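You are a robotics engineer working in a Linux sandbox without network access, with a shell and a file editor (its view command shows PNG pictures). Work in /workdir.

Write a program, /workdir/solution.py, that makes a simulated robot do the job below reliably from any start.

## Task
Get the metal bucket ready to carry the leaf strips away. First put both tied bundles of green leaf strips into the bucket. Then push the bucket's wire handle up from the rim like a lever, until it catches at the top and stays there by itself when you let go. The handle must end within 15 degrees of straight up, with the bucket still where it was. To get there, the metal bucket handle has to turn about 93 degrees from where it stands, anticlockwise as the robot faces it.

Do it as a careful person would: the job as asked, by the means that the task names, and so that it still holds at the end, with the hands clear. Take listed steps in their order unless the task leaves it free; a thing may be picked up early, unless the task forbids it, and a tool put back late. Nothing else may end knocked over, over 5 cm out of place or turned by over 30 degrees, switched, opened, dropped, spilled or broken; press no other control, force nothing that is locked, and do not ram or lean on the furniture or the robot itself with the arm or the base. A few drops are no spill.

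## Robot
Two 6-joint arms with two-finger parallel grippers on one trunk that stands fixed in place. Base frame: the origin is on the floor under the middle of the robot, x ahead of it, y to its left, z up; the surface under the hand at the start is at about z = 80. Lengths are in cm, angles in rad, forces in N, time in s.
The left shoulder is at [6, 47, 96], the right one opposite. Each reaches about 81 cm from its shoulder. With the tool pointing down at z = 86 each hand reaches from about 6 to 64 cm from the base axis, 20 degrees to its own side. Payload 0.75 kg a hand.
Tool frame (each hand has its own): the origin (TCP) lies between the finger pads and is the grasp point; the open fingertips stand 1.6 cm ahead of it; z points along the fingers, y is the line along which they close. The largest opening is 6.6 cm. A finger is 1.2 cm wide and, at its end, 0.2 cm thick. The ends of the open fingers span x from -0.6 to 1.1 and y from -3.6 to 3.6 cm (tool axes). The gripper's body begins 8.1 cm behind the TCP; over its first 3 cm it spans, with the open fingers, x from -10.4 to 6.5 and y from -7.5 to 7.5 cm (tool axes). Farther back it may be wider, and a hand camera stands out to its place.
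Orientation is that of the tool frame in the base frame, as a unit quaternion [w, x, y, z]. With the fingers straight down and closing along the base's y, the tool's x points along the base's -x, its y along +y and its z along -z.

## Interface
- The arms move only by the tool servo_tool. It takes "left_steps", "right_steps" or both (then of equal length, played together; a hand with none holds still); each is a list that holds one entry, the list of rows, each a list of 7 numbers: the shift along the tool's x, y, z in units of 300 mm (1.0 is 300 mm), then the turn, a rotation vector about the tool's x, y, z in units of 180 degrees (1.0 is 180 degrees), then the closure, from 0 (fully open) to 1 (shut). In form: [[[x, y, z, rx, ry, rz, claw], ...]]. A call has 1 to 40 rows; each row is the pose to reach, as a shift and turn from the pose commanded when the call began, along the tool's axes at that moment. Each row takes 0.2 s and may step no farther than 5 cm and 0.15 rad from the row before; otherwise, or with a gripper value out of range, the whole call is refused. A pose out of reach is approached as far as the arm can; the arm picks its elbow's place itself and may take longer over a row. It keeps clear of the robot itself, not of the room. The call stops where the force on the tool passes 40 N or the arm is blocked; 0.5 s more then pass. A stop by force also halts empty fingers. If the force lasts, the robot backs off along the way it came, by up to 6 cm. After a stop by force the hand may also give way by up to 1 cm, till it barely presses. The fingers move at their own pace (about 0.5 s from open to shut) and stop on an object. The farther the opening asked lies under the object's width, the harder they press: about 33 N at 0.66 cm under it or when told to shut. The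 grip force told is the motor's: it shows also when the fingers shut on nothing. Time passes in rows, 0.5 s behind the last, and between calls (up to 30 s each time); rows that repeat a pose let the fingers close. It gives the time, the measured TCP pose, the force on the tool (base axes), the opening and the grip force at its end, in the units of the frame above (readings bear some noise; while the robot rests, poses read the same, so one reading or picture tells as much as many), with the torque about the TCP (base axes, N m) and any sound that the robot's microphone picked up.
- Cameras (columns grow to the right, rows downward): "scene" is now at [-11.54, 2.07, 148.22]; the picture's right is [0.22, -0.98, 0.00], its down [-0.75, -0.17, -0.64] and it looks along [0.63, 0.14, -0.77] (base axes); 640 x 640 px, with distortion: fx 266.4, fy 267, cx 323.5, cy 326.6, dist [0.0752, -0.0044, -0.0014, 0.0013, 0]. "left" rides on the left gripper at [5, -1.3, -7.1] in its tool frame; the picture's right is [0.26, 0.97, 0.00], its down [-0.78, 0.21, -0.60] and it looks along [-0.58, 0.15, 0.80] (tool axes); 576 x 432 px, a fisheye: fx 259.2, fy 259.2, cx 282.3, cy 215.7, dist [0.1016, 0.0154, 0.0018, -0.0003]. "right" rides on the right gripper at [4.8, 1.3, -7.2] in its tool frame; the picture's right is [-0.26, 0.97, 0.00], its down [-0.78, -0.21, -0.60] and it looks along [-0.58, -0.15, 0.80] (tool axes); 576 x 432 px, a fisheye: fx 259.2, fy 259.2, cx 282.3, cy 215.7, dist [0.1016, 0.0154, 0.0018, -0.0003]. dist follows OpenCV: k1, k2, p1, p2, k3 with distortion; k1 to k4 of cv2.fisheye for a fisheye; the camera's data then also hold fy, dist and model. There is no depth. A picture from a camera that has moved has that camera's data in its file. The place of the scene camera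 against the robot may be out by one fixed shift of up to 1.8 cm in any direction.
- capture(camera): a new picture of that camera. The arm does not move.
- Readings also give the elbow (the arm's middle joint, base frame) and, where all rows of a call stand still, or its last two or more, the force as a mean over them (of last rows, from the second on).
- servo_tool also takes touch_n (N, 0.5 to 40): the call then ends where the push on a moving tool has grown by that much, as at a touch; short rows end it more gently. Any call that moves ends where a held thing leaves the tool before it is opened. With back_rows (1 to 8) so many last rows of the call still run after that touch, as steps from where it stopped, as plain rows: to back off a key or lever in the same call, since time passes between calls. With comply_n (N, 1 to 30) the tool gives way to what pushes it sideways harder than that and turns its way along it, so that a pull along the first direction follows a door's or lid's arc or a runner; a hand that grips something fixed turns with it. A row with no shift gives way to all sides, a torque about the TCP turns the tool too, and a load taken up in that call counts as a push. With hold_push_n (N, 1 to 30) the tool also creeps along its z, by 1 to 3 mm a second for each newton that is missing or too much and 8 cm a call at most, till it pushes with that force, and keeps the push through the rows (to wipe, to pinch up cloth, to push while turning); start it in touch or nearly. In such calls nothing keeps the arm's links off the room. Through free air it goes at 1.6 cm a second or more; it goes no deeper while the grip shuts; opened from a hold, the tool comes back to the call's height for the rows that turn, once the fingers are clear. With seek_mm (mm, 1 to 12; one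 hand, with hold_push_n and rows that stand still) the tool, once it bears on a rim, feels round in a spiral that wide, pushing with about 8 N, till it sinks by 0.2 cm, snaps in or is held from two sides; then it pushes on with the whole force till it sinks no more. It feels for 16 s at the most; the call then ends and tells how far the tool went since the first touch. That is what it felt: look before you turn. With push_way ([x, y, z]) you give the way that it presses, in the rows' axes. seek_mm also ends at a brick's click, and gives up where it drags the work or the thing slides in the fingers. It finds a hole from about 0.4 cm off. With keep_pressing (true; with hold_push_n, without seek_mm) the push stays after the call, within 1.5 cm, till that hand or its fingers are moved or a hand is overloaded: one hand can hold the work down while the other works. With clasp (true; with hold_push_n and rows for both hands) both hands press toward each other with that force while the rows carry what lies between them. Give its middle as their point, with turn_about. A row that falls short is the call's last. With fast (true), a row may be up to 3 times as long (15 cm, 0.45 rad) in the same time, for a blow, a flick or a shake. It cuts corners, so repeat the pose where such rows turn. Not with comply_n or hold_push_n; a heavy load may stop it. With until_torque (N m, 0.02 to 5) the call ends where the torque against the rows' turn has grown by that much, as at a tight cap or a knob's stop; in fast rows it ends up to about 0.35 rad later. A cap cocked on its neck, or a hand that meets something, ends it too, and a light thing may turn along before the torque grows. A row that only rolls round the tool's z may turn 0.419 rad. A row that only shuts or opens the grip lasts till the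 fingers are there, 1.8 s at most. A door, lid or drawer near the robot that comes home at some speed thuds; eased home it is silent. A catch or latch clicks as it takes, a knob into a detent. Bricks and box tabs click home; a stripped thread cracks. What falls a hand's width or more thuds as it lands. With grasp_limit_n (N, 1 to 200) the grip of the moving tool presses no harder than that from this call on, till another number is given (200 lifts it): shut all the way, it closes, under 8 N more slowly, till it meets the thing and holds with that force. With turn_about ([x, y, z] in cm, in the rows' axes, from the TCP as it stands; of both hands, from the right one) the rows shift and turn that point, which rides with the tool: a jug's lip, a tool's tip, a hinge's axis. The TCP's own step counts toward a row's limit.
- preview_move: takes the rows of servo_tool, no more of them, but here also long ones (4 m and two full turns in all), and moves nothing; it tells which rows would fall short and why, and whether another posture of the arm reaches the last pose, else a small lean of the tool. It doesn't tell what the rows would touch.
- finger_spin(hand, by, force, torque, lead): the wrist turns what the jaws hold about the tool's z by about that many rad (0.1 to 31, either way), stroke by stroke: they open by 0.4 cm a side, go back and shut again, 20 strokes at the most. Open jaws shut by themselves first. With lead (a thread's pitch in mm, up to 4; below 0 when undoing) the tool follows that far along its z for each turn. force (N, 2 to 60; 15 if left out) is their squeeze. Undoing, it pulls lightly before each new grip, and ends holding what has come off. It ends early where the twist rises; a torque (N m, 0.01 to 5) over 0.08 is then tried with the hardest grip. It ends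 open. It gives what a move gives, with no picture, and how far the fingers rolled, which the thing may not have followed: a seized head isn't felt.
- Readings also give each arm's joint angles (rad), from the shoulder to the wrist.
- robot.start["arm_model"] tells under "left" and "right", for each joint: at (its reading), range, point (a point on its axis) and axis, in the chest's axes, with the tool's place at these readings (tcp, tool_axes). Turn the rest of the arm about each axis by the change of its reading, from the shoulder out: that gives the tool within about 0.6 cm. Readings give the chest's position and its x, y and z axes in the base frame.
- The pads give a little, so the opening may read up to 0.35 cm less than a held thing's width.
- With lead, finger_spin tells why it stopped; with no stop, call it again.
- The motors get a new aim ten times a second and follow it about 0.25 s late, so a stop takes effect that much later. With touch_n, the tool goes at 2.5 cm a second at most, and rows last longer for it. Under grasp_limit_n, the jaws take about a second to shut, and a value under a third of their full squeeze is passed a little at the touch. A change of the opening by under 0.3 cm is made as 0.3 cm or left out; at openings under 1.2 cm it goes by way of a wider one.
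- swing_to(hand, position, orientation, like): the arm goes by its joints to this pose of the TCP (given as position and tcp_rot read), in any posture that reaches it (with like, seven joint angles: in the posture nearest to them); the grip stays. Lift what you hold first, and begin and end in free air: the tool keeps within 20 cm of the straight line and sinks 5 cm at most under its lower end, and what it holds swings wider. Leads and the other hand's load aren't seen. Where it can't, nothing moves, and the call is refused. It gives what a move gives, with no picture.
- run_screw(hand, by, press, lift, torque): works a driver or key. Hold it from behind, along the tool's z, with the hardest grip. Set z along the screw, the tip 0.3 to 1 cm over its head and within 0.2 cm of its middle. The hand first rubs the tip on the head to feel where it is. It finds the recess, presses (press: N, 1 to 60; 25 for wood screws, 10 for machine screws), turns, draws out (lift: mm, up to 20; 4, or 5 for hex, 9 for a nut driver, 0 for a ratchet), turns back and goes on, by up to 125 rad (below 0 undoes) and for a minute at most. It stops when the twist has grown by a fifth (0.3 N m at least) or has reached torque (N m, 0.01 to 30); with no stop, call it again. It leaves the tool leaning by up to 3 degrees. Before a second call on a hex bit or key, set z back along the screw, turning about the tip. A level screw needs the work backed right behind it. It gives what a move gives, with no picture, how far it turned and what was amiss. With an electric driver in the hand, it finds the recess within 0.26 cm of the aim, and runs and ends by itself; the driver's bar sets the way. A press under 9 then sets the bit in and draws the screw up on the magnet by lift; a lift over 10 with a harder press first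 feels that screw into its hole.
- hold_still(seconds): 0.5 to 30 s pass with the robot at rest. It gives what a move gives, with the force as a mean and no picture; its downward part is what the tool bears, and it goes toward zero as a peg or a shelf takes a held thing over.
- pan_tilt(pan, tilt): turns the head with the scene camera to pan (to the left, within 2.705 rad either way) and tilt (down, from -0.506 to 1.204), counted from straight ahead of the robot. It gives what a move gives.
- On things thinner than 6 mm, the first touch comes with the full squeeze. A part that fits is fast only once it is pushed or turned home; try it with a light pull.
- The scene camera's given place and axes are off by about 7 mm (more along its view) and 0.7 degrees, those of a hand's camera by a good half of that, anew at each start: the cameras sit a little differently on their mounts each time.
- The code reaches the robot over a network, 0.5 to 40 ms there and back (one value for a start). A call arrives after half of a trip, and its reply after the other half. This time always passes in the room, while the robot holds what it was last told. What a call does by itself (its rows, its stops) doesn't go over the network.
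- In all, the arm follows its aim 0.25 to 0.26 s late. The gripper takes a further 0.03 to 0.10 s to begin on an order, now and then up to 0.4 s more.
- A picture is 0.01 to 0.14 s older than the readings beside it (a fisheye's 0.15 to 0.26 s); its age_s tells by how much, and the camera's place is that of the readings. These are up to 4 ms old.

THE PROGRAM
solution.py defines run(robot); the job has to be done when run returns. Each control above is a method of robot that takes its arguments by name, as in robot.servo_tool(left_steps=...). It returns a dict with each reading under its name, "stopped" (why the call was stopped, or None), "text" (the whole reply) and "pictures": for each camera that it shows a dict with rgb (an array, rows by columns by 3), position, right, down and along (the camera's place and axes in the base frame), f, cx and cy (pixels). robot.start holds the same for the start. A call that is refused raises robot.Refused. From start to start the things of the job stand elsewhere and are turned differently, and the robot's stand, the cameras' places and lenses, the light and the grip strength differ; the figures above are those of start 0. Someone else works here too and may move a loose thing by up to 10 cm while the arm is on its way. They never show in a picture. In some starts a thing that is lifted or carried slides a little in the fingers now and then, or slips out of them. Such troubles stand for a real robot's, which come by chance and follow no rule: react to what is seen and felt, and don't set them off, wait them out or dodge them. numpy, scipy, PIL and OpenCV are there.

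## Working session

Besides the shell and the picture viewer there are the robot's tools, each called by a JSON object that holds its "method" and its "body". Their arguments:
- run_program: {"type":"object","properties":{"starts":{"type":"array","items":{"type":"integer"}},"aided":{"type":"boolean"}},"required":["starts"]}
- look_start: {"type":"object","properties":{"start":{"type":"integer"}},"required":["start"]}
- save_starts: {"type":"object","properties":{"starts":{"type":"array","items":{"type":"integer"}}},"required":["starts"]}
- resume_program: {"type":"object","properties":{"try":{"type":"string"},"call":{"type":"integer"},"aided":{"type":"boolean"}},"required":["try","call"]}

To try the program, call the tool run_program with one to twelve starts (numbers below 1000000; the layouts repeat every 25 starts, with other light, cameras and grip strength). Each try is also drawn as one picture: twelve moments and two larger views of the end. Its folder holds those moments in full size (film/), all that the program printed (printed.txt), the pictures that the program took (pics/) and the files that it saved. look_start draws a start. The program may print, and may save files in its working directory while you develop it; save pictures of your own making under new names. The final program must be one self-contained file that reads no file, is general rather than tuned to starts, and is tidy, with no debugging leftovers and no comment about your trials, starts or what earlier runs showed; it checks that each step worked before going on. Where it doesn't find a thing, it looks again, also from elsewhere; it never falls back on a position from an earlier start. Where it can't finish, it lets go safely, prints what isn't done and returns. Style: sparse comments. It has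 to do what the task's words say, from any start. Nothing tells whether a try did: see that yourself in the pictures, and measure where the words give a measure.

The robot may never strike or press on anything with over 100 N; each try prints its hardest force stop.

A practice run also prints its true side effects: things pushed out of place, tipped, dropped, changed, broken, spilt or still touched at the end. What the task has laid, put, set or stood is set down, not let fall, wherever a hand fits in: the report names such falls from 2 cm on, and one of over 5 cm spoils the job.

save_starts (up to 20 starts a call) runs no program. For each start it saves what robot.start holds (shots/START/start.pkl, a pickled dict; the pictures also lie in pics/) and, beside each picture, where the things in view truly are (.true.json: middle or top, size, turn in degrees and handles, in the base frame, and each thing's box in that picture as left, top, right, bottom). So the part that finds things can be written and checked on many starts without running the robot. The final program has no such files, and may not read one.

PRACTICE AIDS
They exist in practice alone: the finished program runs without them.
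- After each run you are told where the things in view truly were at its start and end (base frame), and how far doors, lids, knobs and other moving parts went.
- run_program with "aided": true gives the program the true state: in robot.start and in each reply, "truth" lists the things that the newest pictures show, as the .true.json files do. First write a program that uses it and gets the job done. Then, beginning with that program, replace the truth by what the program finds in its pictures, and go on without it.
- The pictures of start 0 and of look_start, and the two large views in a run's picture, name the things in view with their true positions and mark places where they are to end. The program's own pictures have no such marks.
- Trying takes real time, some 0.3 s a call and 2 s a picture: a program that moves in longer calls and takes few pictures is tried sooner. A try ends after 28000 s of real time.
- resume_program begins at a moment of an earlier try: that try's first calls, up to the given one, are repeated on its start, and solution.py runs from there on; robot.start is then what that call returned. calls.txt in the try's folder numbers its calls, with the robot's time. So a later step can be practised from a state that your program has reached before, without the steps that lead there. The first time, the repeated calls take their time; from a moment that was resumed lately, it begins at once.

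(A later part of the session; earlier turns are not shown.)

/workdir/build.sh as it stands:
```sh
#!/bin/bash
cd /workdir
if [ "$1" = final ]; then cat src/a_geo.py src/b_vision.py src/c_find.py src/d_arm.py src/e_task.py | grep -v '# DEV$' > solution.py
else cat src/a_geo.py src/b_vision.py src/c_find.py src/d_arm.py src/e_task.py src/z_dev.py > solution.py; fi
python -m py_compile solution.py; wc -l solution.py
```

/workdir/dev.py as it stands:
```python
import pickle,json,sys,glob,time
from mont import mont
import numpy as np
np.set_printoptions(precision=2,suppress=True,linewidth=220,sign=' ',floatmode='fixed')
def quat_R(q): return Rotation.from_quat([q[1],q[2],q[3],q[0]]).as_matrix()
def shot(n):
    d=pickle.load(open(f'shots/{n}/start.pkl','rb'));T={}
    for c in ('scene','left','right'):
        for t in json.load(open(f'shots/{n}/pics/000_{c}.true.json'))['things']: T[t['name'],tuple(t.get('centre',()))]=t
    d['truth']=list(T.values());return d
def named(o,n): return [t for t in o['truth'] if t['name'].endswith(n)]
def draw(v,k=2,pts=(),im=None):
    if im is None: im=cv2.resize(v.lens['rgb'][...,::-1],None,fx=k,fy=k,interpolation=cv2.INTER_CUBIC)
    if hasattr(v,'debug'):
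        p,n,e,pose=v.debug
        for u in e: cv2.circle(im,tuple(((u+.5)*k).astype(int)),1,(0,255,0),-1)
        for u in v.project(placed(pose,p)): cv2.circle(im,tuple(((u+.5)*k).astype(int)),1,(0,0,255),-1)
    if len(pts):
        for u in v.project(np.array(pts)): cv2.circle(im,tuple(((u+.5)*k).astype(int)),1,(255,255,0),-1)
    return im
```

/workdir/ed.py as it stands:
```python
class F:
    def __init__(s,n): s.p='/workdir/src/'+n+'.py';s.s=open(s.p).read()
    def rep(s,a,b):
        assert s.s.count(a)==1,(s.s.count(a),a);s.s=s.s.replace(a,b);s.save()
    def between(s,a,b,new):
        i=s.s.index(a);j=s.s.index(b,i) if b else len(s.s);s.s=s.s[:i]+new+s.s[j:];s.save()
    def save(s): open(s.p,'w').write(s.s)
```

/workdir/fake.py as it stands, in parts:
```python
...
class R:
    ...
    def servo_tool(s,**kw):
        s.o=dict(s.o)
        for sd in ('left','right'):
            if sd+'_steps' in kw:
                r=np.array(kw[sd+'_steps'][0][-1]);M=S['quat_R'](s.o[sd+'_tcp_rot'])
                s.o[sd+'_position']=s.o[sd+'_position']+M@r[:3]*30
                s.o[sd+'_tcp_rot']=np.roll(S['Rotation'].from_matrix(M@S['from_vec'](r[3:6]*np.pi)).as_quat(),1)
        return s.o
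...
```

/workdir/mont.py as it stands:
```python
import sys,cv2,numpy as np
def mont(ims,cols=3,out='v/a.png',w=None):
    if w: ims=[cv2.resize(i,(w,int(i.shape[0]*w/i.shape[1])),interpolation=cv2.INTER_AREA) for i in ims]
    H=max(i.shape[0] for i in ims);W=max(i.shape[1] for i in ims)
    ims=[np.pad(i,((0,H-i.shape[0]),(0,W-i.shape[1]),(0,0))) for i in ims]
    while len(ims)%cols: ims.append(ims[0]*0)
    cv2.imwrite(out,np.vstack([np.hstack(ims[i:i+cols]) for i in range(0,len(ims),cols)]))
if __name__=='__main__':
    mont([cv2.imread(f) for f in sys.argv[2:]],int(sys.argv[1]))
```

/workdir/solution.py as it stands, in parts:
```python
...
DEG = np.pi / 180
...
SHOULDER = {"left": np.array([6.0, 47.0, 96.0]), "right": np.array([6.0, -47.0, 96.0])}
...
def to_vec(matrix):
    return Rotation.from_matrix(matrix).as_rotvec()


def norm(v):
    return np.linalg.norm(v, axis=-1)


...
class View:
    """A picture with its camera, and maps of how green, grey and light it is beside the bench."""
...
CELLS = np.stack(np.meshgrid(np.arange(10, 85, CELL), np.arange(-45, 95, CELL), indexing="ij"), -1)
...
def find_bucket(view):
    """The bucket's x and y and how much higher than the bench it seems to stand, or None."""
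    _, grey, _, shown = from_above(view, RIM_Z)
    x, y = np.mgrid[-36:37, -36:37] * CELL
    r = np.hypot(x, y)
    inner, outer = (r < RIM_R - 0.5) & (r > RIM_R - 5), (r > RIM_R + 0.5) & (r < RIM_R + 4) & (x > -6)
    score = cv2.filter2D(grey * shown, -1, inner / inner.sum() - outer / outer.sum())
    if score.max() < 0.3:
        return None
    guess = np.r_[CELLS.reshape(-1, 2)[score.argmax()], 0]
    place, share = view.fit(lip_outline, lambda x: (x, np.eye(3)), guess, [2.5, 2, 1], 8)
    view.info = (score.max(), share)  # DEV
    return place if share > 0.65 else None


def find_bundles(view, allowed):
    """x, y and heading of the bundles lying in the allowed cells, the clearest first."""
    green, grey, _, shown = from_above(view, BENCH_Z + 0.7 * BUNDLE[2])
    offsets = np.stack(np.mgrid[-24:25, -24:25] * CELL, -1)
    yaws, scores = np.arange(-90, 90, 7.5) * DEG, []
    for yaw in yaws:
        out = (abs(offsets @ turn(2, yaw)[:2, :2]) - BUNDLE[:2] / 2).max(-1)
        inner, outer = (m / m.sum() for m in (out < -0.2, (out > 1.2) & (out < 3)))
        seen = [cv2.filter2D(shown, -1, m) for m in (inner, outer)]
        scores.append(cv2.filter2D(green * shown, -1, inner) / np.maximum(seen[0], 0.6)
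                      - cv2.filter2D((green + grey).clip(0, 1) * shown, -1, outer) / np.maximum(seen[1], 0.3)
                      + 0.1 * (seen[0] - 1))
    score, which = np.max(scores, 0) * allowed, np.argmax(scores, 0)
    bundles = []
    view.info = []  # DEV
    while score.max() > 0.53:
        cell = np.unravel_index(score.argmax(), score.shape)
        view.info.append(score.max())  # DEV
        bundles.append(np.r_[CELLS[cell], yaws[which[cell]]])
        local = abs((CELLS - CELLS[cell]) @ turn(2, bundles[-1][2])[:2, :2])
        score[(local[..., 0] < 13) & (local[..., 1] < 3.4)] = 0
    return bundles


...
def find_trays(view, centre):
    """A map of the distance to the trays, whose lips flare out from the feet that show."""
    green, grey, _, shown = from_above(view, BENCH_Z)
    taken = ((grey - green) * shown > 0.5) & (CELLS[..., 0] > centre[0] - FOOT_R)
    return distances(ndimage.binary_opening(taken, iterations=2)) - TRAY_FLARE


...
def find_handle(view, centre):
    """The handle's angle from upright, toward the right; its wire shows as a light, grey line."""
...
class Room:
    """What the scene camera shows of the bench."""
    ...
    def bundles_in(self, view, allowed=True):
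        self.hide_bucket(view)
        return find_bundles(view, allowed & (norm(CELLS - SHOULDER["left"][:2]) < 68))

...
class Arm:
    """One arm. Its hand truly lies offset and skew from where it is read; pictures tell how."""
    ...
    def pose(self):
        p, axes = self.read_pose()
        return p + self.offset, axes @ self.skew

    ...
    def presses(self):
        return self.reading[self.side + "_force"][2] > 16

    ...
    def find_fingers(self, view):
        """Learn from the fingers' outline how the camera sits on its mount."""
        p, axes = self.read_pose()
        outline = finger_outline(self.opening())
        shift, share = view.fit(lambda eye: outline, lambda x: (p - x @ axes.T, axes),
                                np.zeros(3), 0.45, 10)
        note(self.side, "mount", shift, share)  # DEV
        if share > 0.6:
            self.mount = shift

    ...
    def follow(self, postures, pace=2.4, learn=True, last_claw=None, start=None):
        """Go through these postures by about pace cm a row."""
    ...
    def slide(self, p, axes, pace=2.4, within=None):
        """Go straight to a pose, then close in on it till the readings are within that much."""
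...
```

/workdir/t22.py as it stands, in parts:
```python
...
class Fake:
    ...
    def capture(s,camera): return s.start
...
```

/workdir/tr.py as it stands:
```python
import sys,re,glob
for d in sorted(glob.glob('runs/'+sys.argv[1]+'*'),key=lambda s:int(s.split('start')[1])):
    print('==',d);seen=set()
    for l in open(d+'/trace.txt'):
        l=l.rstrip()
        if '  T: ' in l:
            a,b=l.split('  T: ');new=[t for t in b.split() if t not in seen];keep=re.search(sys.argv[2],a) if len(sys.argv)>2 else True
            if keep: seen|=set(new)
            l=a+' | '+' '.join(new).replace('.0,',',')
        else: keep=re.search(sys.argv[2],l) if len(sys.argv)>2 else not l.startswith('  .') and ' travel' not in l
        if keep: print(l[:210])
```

```bash
cd /workdir && cat src/x_exp.py | head -50; cat >> solution.py <<'E'

def run(robot):
    robot.hold_still(seconds=1)
E
```

```text
import pickle
LOG=[]
np.set_printoptions(precision=2,suppress=True,linewidth=200)
def quat_R(q): return Rotation.from_quat([q[1],q[2],q[3],q[0]]).as_matrix()
def clearance(side,q,c,opening=6.6,load=None):
    F=links(side,q)
    P=[placed(F[k],s) for k,s in LINK_SHAPES.items()]+[placed(F['tool'],finger_shape(opening))]
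    if load is not None: P.append(placed(F['tool'],load))
    P=np.concatenate(P,-2)
    return np.where(joint_room(q)>0,bucket_gap(P,c).min(-1),-5)
class Arm:
    def __init__(s,robot,side):
        s.r=robot;s.side=side;s.last=robot.start
        s.p,s.R=s.meas();s.claw=0
    def meas(s): return np.array(s.last[s.side+'_position']),quat_R(s.last[s.side+'_tcp_rot'])
    def play(s,poses,claw=None,tag='',**kw):
        if claw is not None:s.claw=claw
        while poses:
            part,poses=poses[:40],poses[40:]
            rows=[[float(x) for x in (*(s.R.T@(p-s.p)/30),*(to_vec(s.R.T@R)/np.pi),s.claw)] for p,R in part]
            o=s.r.servo_tool(**{s.side+'_steps':[rows]},**kw);s.last=o;LOG.append(o);o['cmd']=(s.side,part)
            s.p,s.R=part[-1];p,R=s.meas()
            extra=[l for l in o['text'].split('\n') if not l.startswith(('left_','right_','chest','head','time')) and 'allow' not in l]
            print(len(LOG),tag,o['time'],'cmd',s.p.round(1),'err',(p-s.p).round(2),np.degrees(to_vec(R@s.R.T)).round(1),'F',o[s.side+'_force'],'w',o[s.side+'_width'],o['stopped'] or '',*extra)
            if o['stopped'] or 'out of reach' in o['text']: raise StopIteration
        return o
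    def go(s,p,R=None,step=3,hold=0,**kw):
        R=s.R if R is None else R
        d=np.array(p,float)-s.p;w=to_vec(s.R.T@R)
        n=int(max(1,np.ceil(np.linalg.norm(d)/step),np.ceil(np.linalg.norm(w)/0.12)))
        return s.play([(s.p+d*k/n,s.R@from_vec(w*k/n)) for k in list(range(1,n+1))+[n]*hold],**kw)
    def path(s,qs,step=3,**kw):
        a=joints(s.side,s.p,s.R);out=[]
        for b in qs:
            for n in range(1,200):
                p,R=links(s.side,np.linspace(a,b,n+1))['tool']
                if norm(np.diff(p,axis=0)).max()<step and norm(to_vec(np.swapaxes(R[:-1],1,2)@R[1:])).max()<.13 and abs(b-a).max()/n<.2: break
            out+=list(zip(p[1:],R[1:]));a=b
        return s.play(out,**kw)
    def route(s,b,c,load=None,**kw):
        a=joints(s.side,s.p,s.R)
        m=min(4,clearance(s.side,np.array([a,b]),c,load=load).min()-.3)
        assert m>.5,(m,a,b)
        free=lambda x,y:clearance(s.side,np.linspace(x,y,40),c,load=load).min()>m
        if free(a,b): return s.path([b],**kw)
        rng=np.random.default_rng(0);V=a+(b-a)*rng.random((400,6))+rng.normal(0,.3,(400,6))
        for v in V[np.argsort(norm(V-a)+norm(V-b))]:
            if links(s.side,v)['tool'][0][2]>100 and free(a,v) and free(v,b): return s.path([v,b],**kw)
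        assert 0
```

{"method": "resume_program", "body": {"try": "017_start115", "call": 30, "aided": true}}

```text
start 115: the program ran to its end; ended at 58 s after 1 calls; force stops 0; side effects: fresh strip bundle was let fall 4 cm into its place; picture: runs/018_start115/film.png
truly, at the start (base frame, cm): fresh strip bundle middle [37.3, 29.0, 81.3], turned 10.0 degrees; metal bucket middle [41.0, -2.0, 93.0], turned 0.0 degrees; fresh strip bundle middle [40.4, 17.6, 81.3], turned 12.0 degrees; metal bucket handle middle [41.0, -11.3, 103.5], turned to 93.0 degrees (shut 93.0, open -93.0)
truly, at the end (base frame, cm): fresh strip bundle middle [44.1, -2.6, 81.7], turned 88.0 degrees; metal bucket middle [41.0, -2.0, 93.0], turned 0.0 degrees; fresh strip bundle middle [40.4, 17.6, 81.3], turned 12.0 degrees; metal bucket handle middle [41.0, -11.3, 103.5], turned to 93.0 degrees (shut 93.0, open -93.0)
truly, parts that move: metal bucket handle turns from 93 (shut) to -93 (open) degrees: 93 at the start, 93 to 93 on the way, 93 at the end; left bench drawer slides from 0 (shut) to 320 (open) mm: 0 at the start, 0 to 0 on the way, 0 at the end; middle bench drawer slides from 0 (shut) to 320 (open) mm: 0 at the start, 0 to 0 on the way, 0 at the end; part of a fresh leaf strip turns from 0 (shut) to 45 (open) degrees: -0 at the start, -0 to -0 on the way, -0 at the end; part of a fresh leaf strip turns from 0 (shut) to 45 (open) degrees: -0 at the start, -0 to -0 on the way, -0 at the end; part of a fresh leaf strip turns from 0 (shut) to 45 (open) degrees: 0 at the start, 0 to 0 on the way, 0 at the end; part of a fresh leaf strip turns from 0 (shut) to 45 (open) degrees: 0 at the start, 0 to 0 on the way, 0 at the end; part of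 a fresh leaf strip turns from 0 (shut) to 45 (open) degrees: 0 at the start, 0 to 0 on the way, 0 at the end
```

```bash
cd /workdir && cat > mkexp.py <<'E'
# python mkexp.py RUN CALL 'body'   (CALL = the 'touch' capture); body uses sink(list of cm, list of claws), look()
import sys,os
os.system('./build.sh >/dev/null')
exec(open('solution.py').read()+open('dev.py').read())
L=pickle.load(open(f'runs/{sys.argv[1]}/log.pkl','rb'));i=int(sys.argv[2]);a,b=L[i-1],L[i+1]
Ra,Rb=quat_R(a['left_tcp_rot']),quat_R(b['left_tcp_rot']);d=np.array(b['left_position'])-a['left_position']
step=np.r_[d@Ra/30,to_vec(Ra.T@Rb)/np.pi]/-d[2]
open('solution.py','a').write(f'''
def run(robot):
    step=np.array({step.tolist()})
    def sink(cm,claw):
        o=robot.servo_tool(left_steps=[[list(map(float,step*c))+[float(k)] for c,k in zip(cm,claw)]])
        print(o['left_position'][2],o['left_force'][2],o['left_width'],end=' ')
    def look():
        o=robot.capture(camera='left')
        print([(t['centre'],t['yaw'],t['tilt'],t['foot_top_z'][0]) for t in o['truth'] if t['name'].endswith('bundle')])
    exec({sys.argv[3]!r},dict(globals(),**locals()))
''')
E
python mkexp.py 017_start115 27 '
for k in range(4): sink([.4,.8,1.0],[1]*3);look()
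sink([0,0],[.18]*2);look();robot.hold_still(seconds=1)'
```

```text
(no output)
```

{"method": "resume_program", "body": {"try": "017_start115", "call": 27, "aided": true}}

```text
start 115: the program ran to its end; ended at 52 s after 11 calls; force stops 0; side effects: fresh strip bundle was let fall 5 cm into its place; picture: runs/019_start115/film.png
truly, at the start (base frame, cm): fresh strip bundle middle [37.3, 29.0, 81.3], turned 10.0 degrees; metal bucket middle [41.0, -2.0, 93.0], turned 0.0 degrees; fresh strip bundle middle [40.4, 17.6, 81.3], turned 12.0 degrees; metal bucket handle middle [41.0, -11.3, 103.5], turned to 93.0 degrees (shut 93.0, open -93.0)
truly, at the end (base frame, cm): fresh strip bundle middle [43.6, -1.9, 81.7], turned 92.0 degrees; metal bucket middle [41.0, -2.0, 93.0], turned 0.0 degrees; fresh strip bundle middle [40.4, 17.6, 81.3], turned 12.0 degrees; metal bucket handle middle [41.0, -11.3, 103.5], turned to 93.0 degrees (shut 93.0, open -93.0); part of a fresh leaf strip middle [56.6, -21.1, 80.1], turned to -0.0 degrees (shut 0.0, open 45.0); middle bench drawer middle [48.0, -10.0, 67.2], slid to 0.0 (shut 0.0, open 32.0); part of a fresh leaf strip middle [56.7, -22.5, 80.1], turned to -0.0 degrees (shut 0.0, open 45.0); fresh leaf strip middle [56.8, -23.9, 80.1], turned 3.0 degrees; part of a fresh leaf strip middle [56.8, -25.3, 80.1], turned to 0.0 degrees (shut 0.0, open 45.0); part of a fresh leaf strip middle [56.9, -26.7, 80.1], turned to 0.0 degrees (shut 0.0, open 45.0); part of a fresh leaf strip middle [57.0, -28.1, 80.1], turned to 0.0 degrees (shut 0.0, open 45.0); part of a fresh leaf strip middle [61.2, -26.3, 80.1], turned to -0.0 degrees (shut 0.0, open 45.0); part of a fresh leaf strip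 middle [57.1, -29.5, 80.1], turned to -3.2 degrees (shut 0.0, open 45.0); part of a fresh leaf strip middle [61.2, -27.7, 80.1], turned to 0.0 degrees (shut 0.0, open 45.0); part of a fresh leaf strip middle [57.1, -30.9, 80.2], turned to -3.8 degrees (shut 0.0, open 45.0); part of a fresh leaf strip middle [63.5, -26.7, 80.2], turned to -0.0 degrees (shut 0.0, open 45.0)
truly, parts that move: metal bucket handle turns from 93 (shut) to -93 (open) degrees: 93 at the start, 93 to 93 on the way, 93 at the end; left bench drawer slides from 0 (shut) to 320 (open) mm: 0 at the start, 0 to 0 on the way, 0 at the end; middle bench drawer slides from 0 (shut) to 320 (open) mm: 0 at the start, 0 to 0 on the way, 0 at the end; part of a fresh leaf strip turns from 0 (shut) to 45 (open) degrees: -0 at the start, -0 to -0 on the way, -0 at the end; part of a fresh leaf strip turns from 0 (shut) to 45 (open) degrees: -0 at the start, -0 to -0 on the way, -0 at the end; part of a fresh leaf strip turns from 0 (shut) to 45 (open) degrees: 0 at the start, 0 to 0 on the way, 0 at the end; part of a fresh leaf strip turns from 0 (shut) to 45 (open) degrees: 0 at the start, 0 to 0 on the way, 0 at the end; part of a fresh leaf strip turns from 0 (shut) to 45 (open) degrees: 0 at the start, 0 to 0 on the way, 0 at the end
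93.48 4.8 3.17 [([44.3, -2.2, 88.1], 87.0, 54, 80.7), ([40.4, 17.6, 81.3], 12.0, 0, 80.0)]
92.95 9.1 3.17 [([44.2, -1.9, 87.7], 88.0, 53, 80.4), ([40.4, 17.6, 81.3], 12.0, 0, 80.0)]
91.92 2.6 3.17 [([43.8, -1.2, 87.1], 91.0, 45, 80.4), ([40.4, 17.6, 81.3], 12.0, 0, 80.0)]
90.94 1.9 3.17 [([43.3, -0.5, 86.4], 94.0, 38, 80.4), ([40.4, 17.6, 81.3], 12.0, 0, 80.0)]
90.72 0.4 5.36 [([43.6, -1.9, 81.7], 92.0, 0, 80.4), ([40.4, 17.6, 81.3], 12.0, 0, 80.0)]
```

```bash
cd /workdir && python mkexp.py 017_start115 27 '
sink(np.linspace(0,3.9,13)[1:],[1]*8+[.18]*4);robot.hold_still(seconds=1);robot.capture(camera="scene")'
```

```text
(no output)
```

{"method": "resume_program", "body": {"try": "017_start115", "call": 27, "aided": true}}

```text
start 115: the program ran to its end; ended at 48 s after 3 calls; force stops 0; side effects: none; picture: runs/020_start115/film.png
truly, at the start (base frame, cm): fresh strip bundle middle [37.3, 29.0, 81.3], turned 10.0 degrees; metal bucket middle [41.0, -2.0, 93.0], turned 0.0 degrees; fresh strip bundle middle [40.4, 17.6, 81.3], turned 12.0 degrees; metal bucket handle middle [41.0, -11.3, 103.5], turned to 93.0 degrees (shut 93.0, open -93.0)
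truly, at the end (base frame, cm): fresh strip bundle middle [43.5, -2.6, 81.7], turned 84.0 degrees; metal bucket middle [41.0, -2.0, 93.0], turned 0.0 degrees; fresh strip bundle middle [40.4, 17.6, 81.3], turned 12.0 degrees; metal bucket handle middle [41.0, -11.3, 103.5], turned to 93.0 degrees (shut 93.0, open -93.0); part of a fresh leaf strip middle [56.6, -21.1, 80.1], turned to -0.0 degrees (shut 0.0, open 45.0); middle bench drawer middle [48.0, -10.0, 67.2], slid to 0.0 (shut 0.0, open 32.0); part of a fresh leaf strip middle [56.7, -22.5, 80.1], turned to -0.0 degrees (shut 0.0, open 45.0); fresh leaf strip middle [56.8, -23.9, 80.1], turned 3.0 degrees; part of a fresh leaf strip middle [56.8, -25.3, 80.1], turned to 0.0 degrees (shut 0.0, open 45.0); part of a fresh leaf strip middle [56.9, -26.7, 80.1], turned to 0.0 degrees (shut 0.0, open 45.0); part of a fresh leaf strip middle [57.0, -28.1, 80.1], turned to 0.0 degrees (shut 0.0, open 45.0); part of a fresh leaf strip middle [61.2, -26.3, 80.1], turned to -0.0 degrees (shut 0.0, open 45.0); part of a fresh leaf strip middle [57.1, -29.5, 80.1], turned to -3.2 degrees (shut 0.0, open 45.0); part of a fresh leaf strip middle [61.2, -27.7, 80.1], turned to 0.0 degrees (shut 0.0, open 45.0); part of a fresh leaf strip middle [57.1, -30.9, 80.2], turned to -3.8 degrees (shut 0.0, open 45.0); part of a fresh leaf strip middle [63.5, -26.7, 80.2], turned to -0.0 degrees (shut 0.0, open 45.0)
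truly, parts that move: metal bucket handle turns from 93 (shut) to -93 (open) degrees: 93 at the start, 93 to 93 on the way, 93 at the end; part of a fresh leaf strip turns from 0 (shut) to 45 (open) degrees: -0 at the start, -0 to -0 on the way, -0 at the end; part of a fresh leaf strip turns from 0 (shut) to 45 (open) degrees: -0 at the start, -0 to -0 on the way, -0 at the end; middle bench drawer slides from 0 (shut) to 320 (open) mm: 0 at the start, 0 to 0 on the way, 0 at the end; part of a fresh leaf strip turns from 0 (shut) to 45 (open) degrees: 0 at the start, 0 to 0 on the way, 0 at the end; part of a fresh leaf strip turns from 0 (shut) to 45 (open) degrees: 0 at the start, 0 to 0 on the way, 0 at the end; part of a fresh leaf strip turns from 0 (shut) to 45 (open) degrees: 0 at the start, 0 to 0 on the way, 0 at the end; part of a fresh leaf strip turns from 0 (shut) to 45 (open) degrees: -0 at the start, -0 to -0 on the way, -0 at the end
90.23 -2.0 5.38
```

```bash
cd /workdir && python mkexp.py 017_start115 27 '
sink(np.linspace(0,3.9,13)[1:],[1]*12);look()
for w in (3.0,3.3,3.6,3.9,5.4): sink([0,0],[1-w/6.6]*2);look()
robot.hold_still(seconds=1);robot.capture(camera="scene")'
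```

```text
(no output)
```

{"method": "resume_program", "body": {"try": "017_start115", "call": 27, "aided": true}}

```text
start 115: the program ran to its end; ended at 56 s after 14 calls; force stops 0; side effects: fresh strip bundle was let fall 4 cm into its place; picture: runs/021_start115/film.png
truly, at the start (base frame, cm): fresh strip bundle middle [37.3, 29.0, 81.3], turned 10.0 degrees; metal bucket middle [41.0, -2.0, 93.0], turned 0.0 degrees; fresh strip bundle middle [40.4, 17.6, 81.3], turned 12.0 degrees; metal bucket handle middle [41.0, -11.3, 103.5], turned to 93.0 degrees (shut 93.0, open -93.0)
truly, at the end (base frame, cm): fresh strip bundle middle [43.7, -1.9, 81.7], turned 95.0 degrees; metal bucket middle [41.0, -2.0, 93.0], turned 0.0 degrees; fresh strip bundle middle [40.4, 17.6, 81.3], turned 12.0 degrees; metal bucket handle middle [41.0, -11.3, 103.5], turned to 93.0 degrees (shut 93.0, open -93.0); part of a fresh leaf strip middle [56.6, -21.1, 80.1], turned to -0.0 degrees (shut 0.0, open 45.0); middle bench drawer middle [48.0, -10.0, 67.2], slid to 0.0 (shut 0.0, open 32.0); part of a fresh leaf strip middle [56.7, -22.5, 80.1], turned to -0.0 degrees (shut 0.0, open 45.0); fresh leaf strip middle [56.8, -23.9, 80.1], turned 3.0 degrees; part of a fresh leaf strip middle [56.8, -25.3, 80.1], turned to 0.0 degrees (shut 0.0, open 45.0); part of a fresh leaf strip middle [56.9, -26.7, 80.1], turned to 0.0 degrees (shut 0.0, open 45.0); part of a fresh leaf strip middle [57.0, -28.1, 80.1], turned to 0.0 degrees (shut 0.0, open 45.0); part of a fresh leaf strip middle [61.2, -26.3, 80.1], turned to -0.0 degrees (shut 0.0, open 45.0); part of a fresh leaf strip middle [57.1, -29.5, 80.1], turned to -3.2 degrees (shut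 0.0, open 45.0); part of a fresh leaf strip middle [61.2, -27.7, 80.1], turned to 0.0 degrees (shut 0.0, open 45.0); part of a fresh leaf strip middle [57.1, -30.9, 80.2], turned to -3.8 degrees (shut 0.0, open 45.0); part of a fresh leaf strip middle [63.5, -26.7, 80.2], turned to -0.0 degrees (shut 0.0, open 45.0)
truly, parts that move: metal bucket handle turns from 93 (shut) to -93 (open) degrees: 93 at the start, 93 to 93 on the way, 93 at the end; part of a fresh leaf strip turns from 0 (shut) to 45 (open) degrees: -0 at the start, -0 to -0 on the way, -0 at the end; part of a fresh leaf strip turns from 0 (shut) to 45 (open) degrees: -0 at the start, -0 to -0 on the way, -0 at the end; middle bench drawer slides from 0 (shut) to 320 (open) mm: 0 at the start, 0 to 0 on the way, 0 at the end; part of a fresh leaf strip turns from 0 (shut) to 45 (open) degrees: 0 at the start, 0 to 0 on the way, 0 at the end; part of a fresh leaf strip turns from 0 (shut) to 45 (open) degrees: 0 at the start, 0 to 0 on the way, 0 at the end; part of a fresh leaf strip turns from 0 (shut) to 45 (open) degrees: 0 at the start, 0 to 0 on the way, 0 at the end; part of a fresh leaf strip turns from 0 (shut) to 45 (open) degrees: -0 at the start, -0 to -0 on the way, -0 at the end
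90.68 0.6 3.17 [([43.4, -0.5, 86.3], 94.0, 37, 80.4), ([40.4, 17.6, 81.3], 12.0, 0, 80.0)]
90.68 1.1 3.29 [([43.4, -0.4, 86.3], 94.0, 37, 80.4), ([40.4, 17.6, 81.3], 12.0, 0, 80.0)]
90.66 -3.3 3.29 [([43.7, -1.9, 81.7], 95.0, 0, 80.4), ([40.4, 17.6, 81.3], 12.0, 0, 80.0)]
90.64 -2.6 3.59 [([43.7, -1.9, 81.7], 95.0, 0, 80.4), ([40.4, 17.6, 81.3], 12.0, 0, 80.0)]
90.62 -2.5 3.89 [([43.7, -1.9, 81.7], 95.0, 0, 80.4), ([40.4, 17.6, 81.3], 12.0, 0, 80.0)]
90.64 -3.4 5.38 [([43.7, -1.9, 81.7], 95.0, 0, 80.4), ([40.4, 17.6, 81.3], 12.0, 0, 80.0)]
```

```bash
cd /workdir && cat > /tmp/e.py <<'E'
from ed import F
e=F('e_task')
e.rep("if arm.presses() and arm.pose()[0][2] > p[2] + 0.2:\n                arm.slide(arm.pose()[0] + 0.4","if arm.presses(11) and arm.pose()[0][2] > p[2] + 0.2:\n                arm.slide(arm.pose()[0] + 0.3")
e.rep("arm.follow(deep, pace=0.5, learn=False, last_claw","arm.follow(deep, pace=0.4, learn=False, last_claw")
e.rep('"""Open on the way down from one posture to the other, as the bundle bears on the ground."""','"""Open halfway down from one posture to the other, so that the ground bears the bundle."""')
e=F('d_arm')
e.rep('def presses(self):','def presses(self, newtons=16):')
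e.rep('[2] > 16','[2] > newtons')
e.rep('claws[-2:] = last_claw','claws[(len(claws) + 1) // 2:] = last_claw')
E
PYTHONPATH=. python /tmp/e.py; ./build.sh; cat > /tmp/q.py <<'E'
exec(open('solution.py').read()+open('dev.py').read())
L=pickle.load(open('runs/017_start121/log.pkl','rb'));wood=View(L[0]['pictures']['scene']).wood;ims=[]
for i in (0,1,2,4):
    v=View(L[i]['pictures']['scene'],wood);p=find_bucket(v);print(i,p,getattr(v,'info',None))
    if i in(1,4): ims.append(draw(v,2)[300:900,400:1100])
cv2.imwrite('v/a.png',np.hstack(ims))
E
python /tmp/q.py; python tr.py 017_start121 'scene|handle'; python tr.py 017 'scene' | awk '/==/{printf "\n%s ",$2;next}{printf "%s ",$4}'
```

```text
1251 solution.py
0 None (np.float32(0.7918661), np.float64(0.5888888888888889))
1 None (np.float32(0.7912926), np.float64(0.6))
2 None (np.float32(0.79054636), np.float64(0.5888888888888889))
4 [41.96 -4.20  1.71] (np.float32(0.7864947), np.float64(0.8777777777777778))
== runs/017_start121
4 scene [41.96,-4.2,1.71] [0.79,0.88]
26 scene [42.02,-4.23,1.71] [0.82,0.73]
38 scene [41.96,-4.21,1.72] [0.78,0.82]
54 scene [42.03,-4.13,1.5] [0.73,0.72]
66 scene [41.97,-4.22,1.72] [0.77,0.84]
70 scene [42.0,-4.21,1.68] [0.77,0.84]
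70 handle [0.07,65.0,19.0,0.19,0.0]
89 scene [41.88,-3.96,1.68] [0.75,0.81]
89 handle [0.26,-1.0,-2.0,0.01,0.01]
89 PRINT Done: both bundles are in the bucket and its handle stands upright.

runs/017_start111 [0.72,0.94] [0.72,0.94] [0.75,0.97] [0.72,0.93] [0.66,0.9] [0.71,0.94] [0.71,0.93] [0.7,0.91] 
runs/017_start113 [0.77,0.88] [0.78,0.88] [0.77,0.88] [0.77,0.88] [0.7,0.83] [0.74,0.88] [0.74,0.88] [0.72,0.89] 
runs/017_start114 [0.86,0.99] [0.86,0.99] [0.78,0.91] [0.78,0.99] [0.72,0.94] [0.85,0.99] [0.85,0.99] [0.84,0.99] 
runs/017_start115 [0.82,0.87] [0.86,0.9] [0.82,0.89] [0.75,0.83] [0.78,0.89] [0.78,0.89] [0.75,0.88] 
runs/017_start117 [0.75,0.91] [0.8,0.96] [0.74,0.91] [0.74,0.91] [0.69,0.88] [0.72,0.91] [0.72,0.91] [0.7,0.94] 
runs/017_start118 [0.78,0.89] [0.77,0.89] [0.77,0.89] [0.71,0.83] [0.76,0.89] [0.75,0.89] [0.76,0.88] 
runs/017_start119 [0.76,0.88] [0.8,0.9] [0.75,0.87] [0.68,0.82] [0.74,0.89] [0.74,0.87] [0.73,0.89] 
runs/017_start121 [0.79,0.88] [0.82,0.73] [0.78,0.82] [0.73,0.72] [0.77,0.84] [0.77,0.84] [0.75,0.81] 
runs/017_start123 [0.82,0.93] [0.8,0.9] [0.82,0.94] [0.74,0.9] [0.8,0.93] [0.8,0.93] [0.78,0.94] 
runs/017_start124 [0.75,0.87] [0.78,0.88] [0.74,0.87] [0.68,0.83] [0.73,0.88] [0.73,0.88] [0.7,0.86] 
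```

View /workdir/v/a.png

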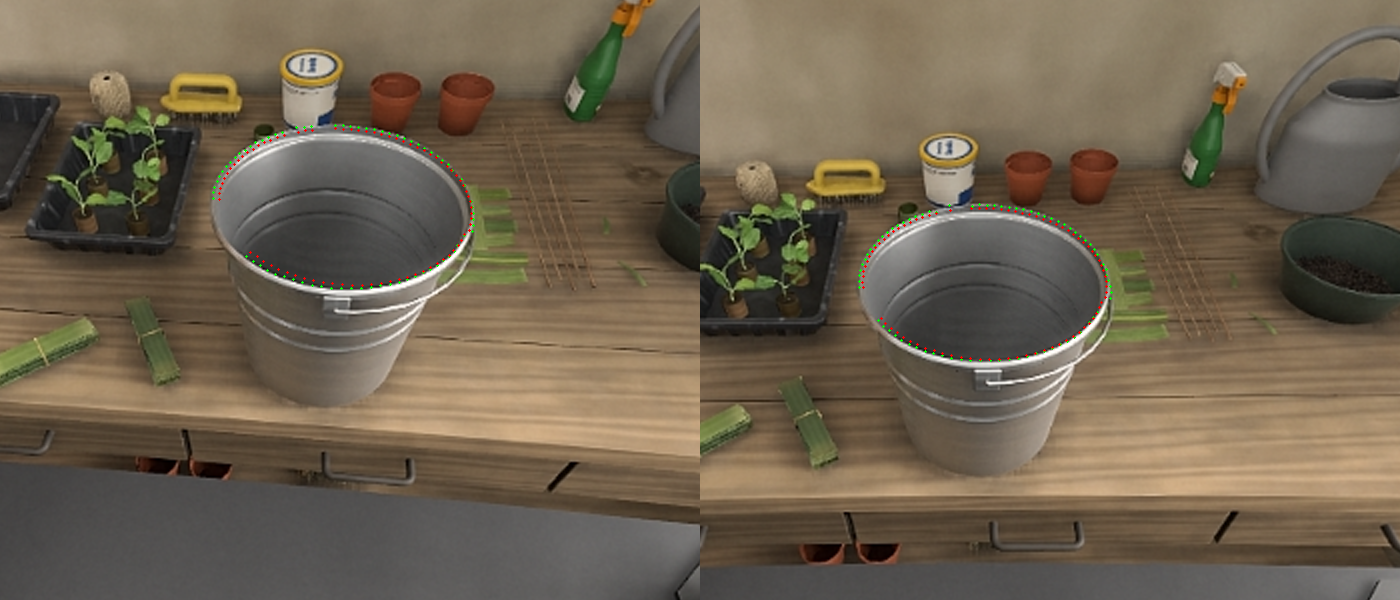

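{"method": "save_starts", "body": {"starts": [200,201,202,203,204,205,206,207,208,209,210,211,212,213,214,215,216,217,218,219]}}

```text
shots/200: start.pkl, pics/000_scene.true.json, pics/000_right.true.json, pics/000_left.true.json
shots/201: start.pkl, pics/000_scene.true.json, pics/000_right.true.json, pics/000_left.true.json
shots/202: start.pkl, pics/000_scene.true.json, pics/000_right.true.json, pics/000_left.true.json
shots/203: start.pkl, pics/000_scene.true.json, pics/000_right.true.json, pics/000_left.true.json
shots/204: start.pkl, pics/000_scene.true.json, pics/000_right.true.json, pics/000_left.true.json
shots/205: start.pkl, pics/000_scene.true.json, pics/000_right.true.json, pics/000_left.true.json
shots/206: start.pkl, pics/000_scene.true.json, pics/000_right.true.json, pics/000_left.true.json
shots/207: start.pkl, pics/000_scene.true.json, pics/000_right.true.json, pics/000_left.true.json
shots/208: start.pkl, pics/000_scene.true.json, pics/000_right.true.json, pics/000_left.true.json
shots/209: start.pkl, pics/000_scene.true.json, pics/000_right.true.json, pics/000_left.true.json
shots/210: start.pkl, pics/000_scene.true.json, pics/000_right.true.json, pics/000_left.true.json
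shots/211: start.pkl, pics/000_scene.true.json, pics/000_right.true.json, pics/000_left.true.json
shots/212: start.pkl, pics/000_scene.true.json, pics/000_right.true.json, pics/000_left.true.json
shots/213: start.pkl, pics/000_scene.true.json, pics/000_right.true.json, pics/000_left.true.json
shots/214: start.pkl, pics/000_scene.true.json, pics/000_right.true.json, pics/000_left.true.json
shots/215: start.pkl, pics/000_scene.true.json, pics/000_right.true.json, pics/000_left.true.json
shots/216: start.pkl, pics/000_scene.true.json, pics/000_right.true.json, pics/000_left.true.json
shots/217: start.pkl, pics/000_scene.true.json, pics/000_right.true.json, pics/000_left.true.json
shots/218: start.pkl, pics/000_scene.true.json, pics/000_right.true.json, pics/000_left.true.json
shots/219: start.pkl, pics/000_scene.true.json, pics/000_right.true.json, pics/000_left.true.json
```

{"method": "save_starts", "body": {"starts": [220,221,222,223,224,225,226,227,228,229,230,231,232,233,234,235,236,237,238,239]}}

```text
shots/220: start.pkl, pics/000_scene.true.json, pics/000_right.true.json, pics/000_left.true.json
shots/221: start.pkl, pics/000_scene.true.json, pics/000_right.true.json, pics/000_left.true.json
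shots/222: start.pkl, pics/000_scene.true.json, pics/000_right.true.json, pics/000_left.true.json
shots/223: start.pkl, pics/000_scene.true.json, pics/000_right.true.json, pics/000_left.true.json
shots/224: start.pkl, pics/000_scene.true.json, pics/000_right.true.json, pics/000_left.true.json
shots/225: start.pkl, pics/000_scene.true.json, pics/000_right.true.json, pics/000_left.true.json
shots/226: start.pkl, pics/000_scene.true.json, pics/000_right.true.json, pics/000_left.true.json
shots/227: start.pkl, pics/000_scene.true.json, pics/000_right.true.json, pics/000_left.true.json
shots/228: start.pkl, pics/000_scene.true.json, pics/000_right.true.json, pics/000_left.true.json
shots/229: start.pkl, pics/000_scene.true.json, pics/000_right.true.json, pics/000_left.true.json
shots/230: start.pkl, pics/000_scene.true.json, pics/000_right.true.json, pics/000_left.true.json
shots/231: start.pkl, pics/000_scene.true.json, pics/000_right.true.json, pics/000_left.true.json
shots/232: start.pkl, pics/000_scene.true.json, pics/000_right.true.json, pics/000_left.true.json
shots/233: start.pkl, pics/000_scene.true.json, pics/000_right.true.json, pics/000_left.true.json
shots/234: start.pkl, pics/000_scene.true.json, pics/000_right.true.json, pics/000_left.true.json
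shots/235: start.pkl, pics/000_scene.true.json, pics/000_right.true.json, pics/000_left.true.json
shots/236: start.pkl, pics/000_scene.true.json, pics/000_right.true.json, pics/000_left.true.json
shots/237: start.pkl, pics/000_scene.true.json, pics/000_right.true.json, pics/000_left.true.json
shots/238: start.pkl, pics/000_scene.true.json, pics/000_right.true.json, pics/000_left.true.json
shots/239: start.pkl, pics/000_scene.true.json, pics/000_right.true.json, pics/000_left.true.json
```

{"method": "save_starts", "body": {"starts": [240,241,242,243,244,245,246,247,248,249,250,251,252,253,254,255,256,257,258,259]}}

```text
shots/240: start.pkl, pics/000_scene.true.json, pics/000_right.true.json, pics/000_left.true.json
shots/241: start.pkl, pics/000_scene.true.json, pics/000_right.true.json, pics/000_left.true.json
shots/242: start.pkl, pics/000_scene.true.json, pics/000_right.true.json, pics/000_left.true.json
shots/243: start.pkl, pics/000_scene.true.json, pics/000_right.true.json, pics/000_left.true.json
shots/244: start.pkl, pics/000_scene.true.json, pics/000_right.true.json, pics/000_left.true.json
shots/245: start.pkl, pics/000_scene.true.json, pics/000_right.true.json, pics/000_left.true.json
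shots/246: start.pkl, pics/000_scene.true.json, pics/000_right.true.json, pics/000_left.true.json
shots/247: start.pkl, pics/000_scene.true.json, pics/000_right.true.json, pics/000_left.true.json
shots/248: start.pkl, pics/000_scene.true.json, pics/000_right.true.json, pics/000_left.true.json
shots/249: start.pkl, pics/000_scene.true.json, pics/000_right.true.json, pics/000_left.true.json
shots/250: start.pkl, pics/000_scene.true.json, pics/000_right.true.json, pics/000_left.true.json
shots/251: start.pkl, pics/000_scene.true.json, pics/000_right.true.json, pics/000_left.true.json
shots/252: start.pkl, pics/000_scene.true.json, pics/000_right.true.json, pics/000_left.true.json
shots/253: start.pkl, pics/000_scene.true.json, pics/000_right.true.json, pics/000_left.true.json
shots/254: start.pkl, pics/000_scene.true.json, pics/000_right.true.json, pics/000_left.true.json
shots/255: start.pkl, pics/000_scene.true.json, pics/000_right.true.json, pics/000_left.true.json
shots/256: start.pkl, pics/000_scene.true.json, pics/000_right.true.json, pics/000_left.true.json
shots/257: start.pkl, pics/000_scene.true.json, pics/000_right.true.json, pics/000_left.true.json
shots/258: start.pkl, pics/000_scene.true.json, pics/000_right.true.json, pics/000_left.true.json
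shots/259: start.pkl, pics/000_scene.true.json, pics/000_right.true.json, pics/000_left.true.json
```

{"method": "save_starts", "body": {"starts": [260,261,262,263,264,265,266,267,268,269,270,271,272,273,274,121,276,277,278,279]}}

```text
shots/260: start.pkl, pics/000_scene.true.json, pics/000_right.true.json, pics/000_left.true.json
shots/261: start.pkl, pics/000_scene.true.json, pics/000_right.true.json, pics/000_left.true.json
shots/262: start.pkl, pics/000_scene.true.json, pics/000_right.true.json, pics/000_left.true.json
shots/263: start.pkl, pics/000_scene.true.json, pics/000_right.true.json, pics/000_left.true.json
shots/264: start.pkl, pics/000_scene.true.json, pics/000_right.true.json, pics/000_left.true.json
shots/265: start.pkl, pics/000_scene.true.json, pics/000_right.true.json, pics/000_left.true.json
shots/266: start.pkl, pics/000_scene.true.json, pics/000_right.true.json, pics/000_left.true.json
shots/267: start.pkl, pics/000_scene.true.json, pics/000_right.true.json, pics/000_left.true.json
shots/268: start.pkl, pics/000_scene.true.json, pics/000_right.true.json, pics/000_left.true.json
shots/269: start.pkl, pics/000_scene.true.json, pics/000_right.true.json, pics/000_left.true.json
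shots/270: start.pkl, pics/000_scene.true.json, pics/000_right.true.json, pics/000_left.true.json
shots/271: start.pkl, pics/000_scene.true.json, pics/000_right.true.json, pics/000_left.true.json
shots/272: start.pkl, pics/000_scene.true.json, pics/000_right.true.json, pics/000_left.true.json
shots/273: start.pkl, pics/000_scene.true.json, pics/000_right.true.json, pics/000_left.true.json
shots/274: start.pkl, pics/000_scene.true.json, pics/000_right.true.json, pics/000_left.true.json
shots/121: start.pkl, pics/000_scene.true.json, pics/000_right.true.json, pics/000_left.true.json
shots/276: start.pkl, pics/000_scene.true.json, pics/000_right.true.json, pics/000_left.true.json
shots/277: start.pkl, pics/000_scene.true.json, pics/000_right.true.json, pics/000_left.true.json
shots/278: start.pkl, pics/000_scene.true.json, pics/000_right.true.json, pics/000_left.true.json
shots/279: start.pkl, pics/000_scene.true.json, pics/000_right.true.json, pics/000_left.true.json
```

```bash
cd /workdir && cat > t23.py <<'E'
src=open('solution.py').read().replace('place if share > 0.65','place if share > 0.0').replace('while score.max() > 0.53','while score.max() > 0.25').replace('if share > 0.6:','self.share=share\n        if share > 0.6:')
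exec(src+open('dev.py').read())
import os
from multiprocessing import Pool
class Fake:
    def __init__(s,n): s.start=shot(n)
    def capture(s,camera): return s.start
def one(n):
    r=Fake(n);room=Room(r);v=room.look();info=v.info;K=np.array(named(r.start,'bucket')[0]['centre'][:2]);dz=r.start['pictures']['scene']['position'][2]-v.eye[2]
    B=room.bundles_in(v);sc=v.info;T=named(r.start,'bundle');e=room.centre[:2]-K
    good=[];bad=[0];errs=[]
    for b,s in zip(B,sc):
        d=min(norm(b[:2]-e-t['centre'][:2]) for t in T)
        if d<4: good.append(s);errs.append(d)
        else: bad.append(s)
    a=find_handle(v,room.centre);h=v.info
    tr=find_trays(v,room.centre);d=abs(CELLS-room.centre[:2]-[30.5,35.5])-[16,12];true=norm(d.clip(0));m=(true>1)&(true<5)&(CELLS[...,0]<room.centre[0]+14.5)&(abs(CELLS[...,1]-room.centre[1]-35.5)<10)
    free=(CELLS[...,0]<room.centre[0]+8)&(CELLS[...,0]>room.centre[0]-10)&(CELLS[...,1]>room.centre[1]+14)&(CELLS[...,1]<room.centre[1]+55)
    right=(abs(CELLS[...,0]-room.centre[0]+4)<8)&(CELLS[...,1]<room.centre[1]-12)&(CELLS[...,1]>room.centre[1]-40)
    sh=[Arm(r,room,s).share for s in SHOULDER]
    return [n,*info,*e,dz,len(good),min(good),max(bad),max(errs),(a or 0)/DEG,h[0],h[3],h[4],(tr-true)[m].min(),(tr-true)[m].max(),tr[free].min(),tr[right].min(),*sh]
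N=sorted(map(int,os.listdir('shots')))
with Pool(2) as p: R=np.array(p.map(one,N))
for k,name in enumerate('n score share ex ey dz nb good bad berr ang raised lyR lyL trmin trmax free right shL shR'.split()):
    o=R[:,k].argsort();print(f'{name:7s} low',' '.join(f'{R[i,k]:.2f}({R[i,0]:.0f})' for i in o[:4]),' med %.2f'%np.median(R[:,k]),' high',' '.join(f'{R[i,k]:.2f}({R[i,0]:.0f})' for i in o[-4:]))
E
OMP_NUM_THREADS=1 python t23.py
```

```text
n       low 0.00(0) 1.00(1) 2.00(2) 3.00(3)  med 226.00  high 276.00(276) 277.00(277) 278.00(278) 279.00(279)
score   low 0.68(17) 0.69(205) 0.69(5) 0.70(211)  med 0.79  high 0.86(227) 0.86(264) 0.86(222) 0.86(22)
share   low 0.59(121) 0.87(212) 0.87(270) 0.87(267)  med 0.92  high 0.99(200) 0.99(242) 0.99(238) 1.00(202)
ex      low -1.76(229) -1.46(227) -1.46(2) -1.38(200)  med 0.40  high 2.23(221) 2.24(210) 2.32(203) 2.47(4)
ey      low -2.86(204) -2.30(121) -1.68(20) -1.31(8)  med 0.19  high 1.86(253) 1.97(6) 2.17(254) 2.24(205)
dz      low -1.43(16) -1.28(242) -0.80(10) -0.73(213)  med 0.41  high 1.58(0) 1.61(121) 1.63(279) 1.80(204)
nb      low 2.00(0) 2.00(2) 2.00(3) 2.00(4)  med 2.00  high 3.00(243) 3.00(270) 4.00(210) 4.00(259)
good    low 0.25(246) 0.25(214) 0.25(210) 0.25(13)  med 0.78  high 0.86(224) 0.86(249) 0.86(24) 0.86(225)
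bad     low 0.00(4) 0.00(14) 0.00(204) 0.00(16)  med 0.27  high 0.38(262) 0.39(237) 0.41(212) 0.41(12)
berr    low 0.17(251) 0.20(239) 0.23(247) 0.25(0)  med 0.94  high 3.92(243) 3.93(22) 3.96(12) 3.98(211)
ang     low 93.00(0) 93.00(1) 93.00(2) 93.00(3)  med 93.00  high 93.00(276) 93.00(277) 93.00(278) 93.00(279)
raised  low 0.03(12) 0.03(216) 0.03(5) 0.03(255)  med 0.06  high 0.09(223) 0.09(250) 0.09(201) 0.09(226)
lyR     low 0.08(247) 0.08(248) 0.09(262) 0.10(209)  med 0.17  high 0.23(12) 0.24(19) 0.24(242) 0.25(255)
lyL     low 0.00(237) 0.00(202) 0.00(274) 0.00(236)  med 0.00  high 0.01(239) 0.01(235) 0.01(201) 0.02(273)
trmin   low -1.62(269) -1.58(10) -1.52(219) -1.50(274)  med -0.39  high 0.55(217) 0.73(13) 1.34(15) 1.44(211)
trmax   low -1.00(274) -0.90(229) -0.79(19) -0.64(219)  med 0.36  high 1.22(252) 1.24(238) 1.84(15) 1.94(211)
free    low 4.90(269) 5.40(10) 5.40(19) 5.40(200)  med 6.40  high 7.40(223) 7.40(217) 7.90(15) 8.40(211)
right   low 28.90(249) 29.40(5) 29.40(230) 29.40(24)  med 36.40  high 38.03(223) 38.03(252) 38.29(217) 38.29(266)
shL     low 0.75(228) 0.78(217) 0.80(225) 0.80(267)  med 0.92  high 0.97(268) 0.99(239) 0.99(249) 1.00(264)
shR     low 0.86(273) 0.88(228) 0.88(239) 0.91(204)  med 1.00  high 1.00(263) 1.00(276) 1.00(274) 1.00(277)
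```

```bash
cd /workdir && cat > /tmp/e.py <<'E'
from ed import F
e=F('c_find')
e.rep("[2.5, 2, 1], 8)","[2.5, 2, 1], 8, 4)")
e.rep("share > 0.65","share > 0.6")
E
PYTHONPATH=. python /tmp/e.py; ./build.sh; sed -i 's/if d<4: good/if d<4 and len(good)<2: good/' t23.py; OMP_NUM_THREADS=1 python t23.py | head -10; cat > /tmp/q.py <<'E'
exec(open('solution.py').read()+open('dev.py').read())
ims=[]
for n in (247,248,211,228):
    d=shot(n);ims.append(cv2.resize(d['pictures']['scene']['rgb'][190:420,130:520,::-1],None,fx=1.7,fy=1.7,interpolation=cv2.INTER_CUBIC))
cv2.imwrite('v/a.png',np.vstack([np.hstack(ims[:2]),np.hstack(ims[2:])]))
E
python /tmp/q.py
```

```text
1251 solution.py
n       low 0.00(0) 1.00(1) 2.00(2) 3.00(3)  med 226.00  high 276.00(276) 277.00(277) 278.00(278) 279.00(279)
score   low 0.68(17) 0.69(205) 0.69(5) 0.70(211)  med 0.79  high 0.86(227) 0.86(264) 0.86(222) 0.86(22)
share   low 0.87(212) 0.88(5) 0.88(210) 0.88(15)  med 0.92  high 0.99(238) 0.99(242) 1.00(202) 1.00(200)
ex      low -1.78(229) -1.50(227) -1.44(2) -1.41(200)  med 0.34  high 2.19(221) 2.19(210) 2.19(203) 2.41(4)
ey      low -2.78(204) -1.99(121) -1.66(20) -1.30(8)  med 0.20  high 1.87(253) 1.98(6) 2.19(254) 2.25(205)
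dz      low -1.53(16) -1.37(242) -0.88(10) -0.78(213)  med 0.44  high 1.69(0) 1.81(279) 2.02(204) 2.20(121)
nb      low 2.00(0) 2.00(1) 2.00(2) 2.00(3)  med 2.00  high 2.00(276) 2.00(277) 2.00(278) 2.00(279)
good    low 0.70(258) 0.70(267) 0.71(233) 0.72(226)  med 0.80  high 0.86(249) 0.86(24) 0.86(225) 0.86(234)
bad     low 0.00(4) 0.00(14) 0.00(204) 0.00(16)  med 0.28  high 0.38(262) 0.39(237) 0.41(212) 0.41(12)
berr    low 0.18(239) 0.19(251) 0.26(0) 0.28(23)  med 0.73  high 1.41(221) 1.44(19) 1.85(269) 1.93(266)
```

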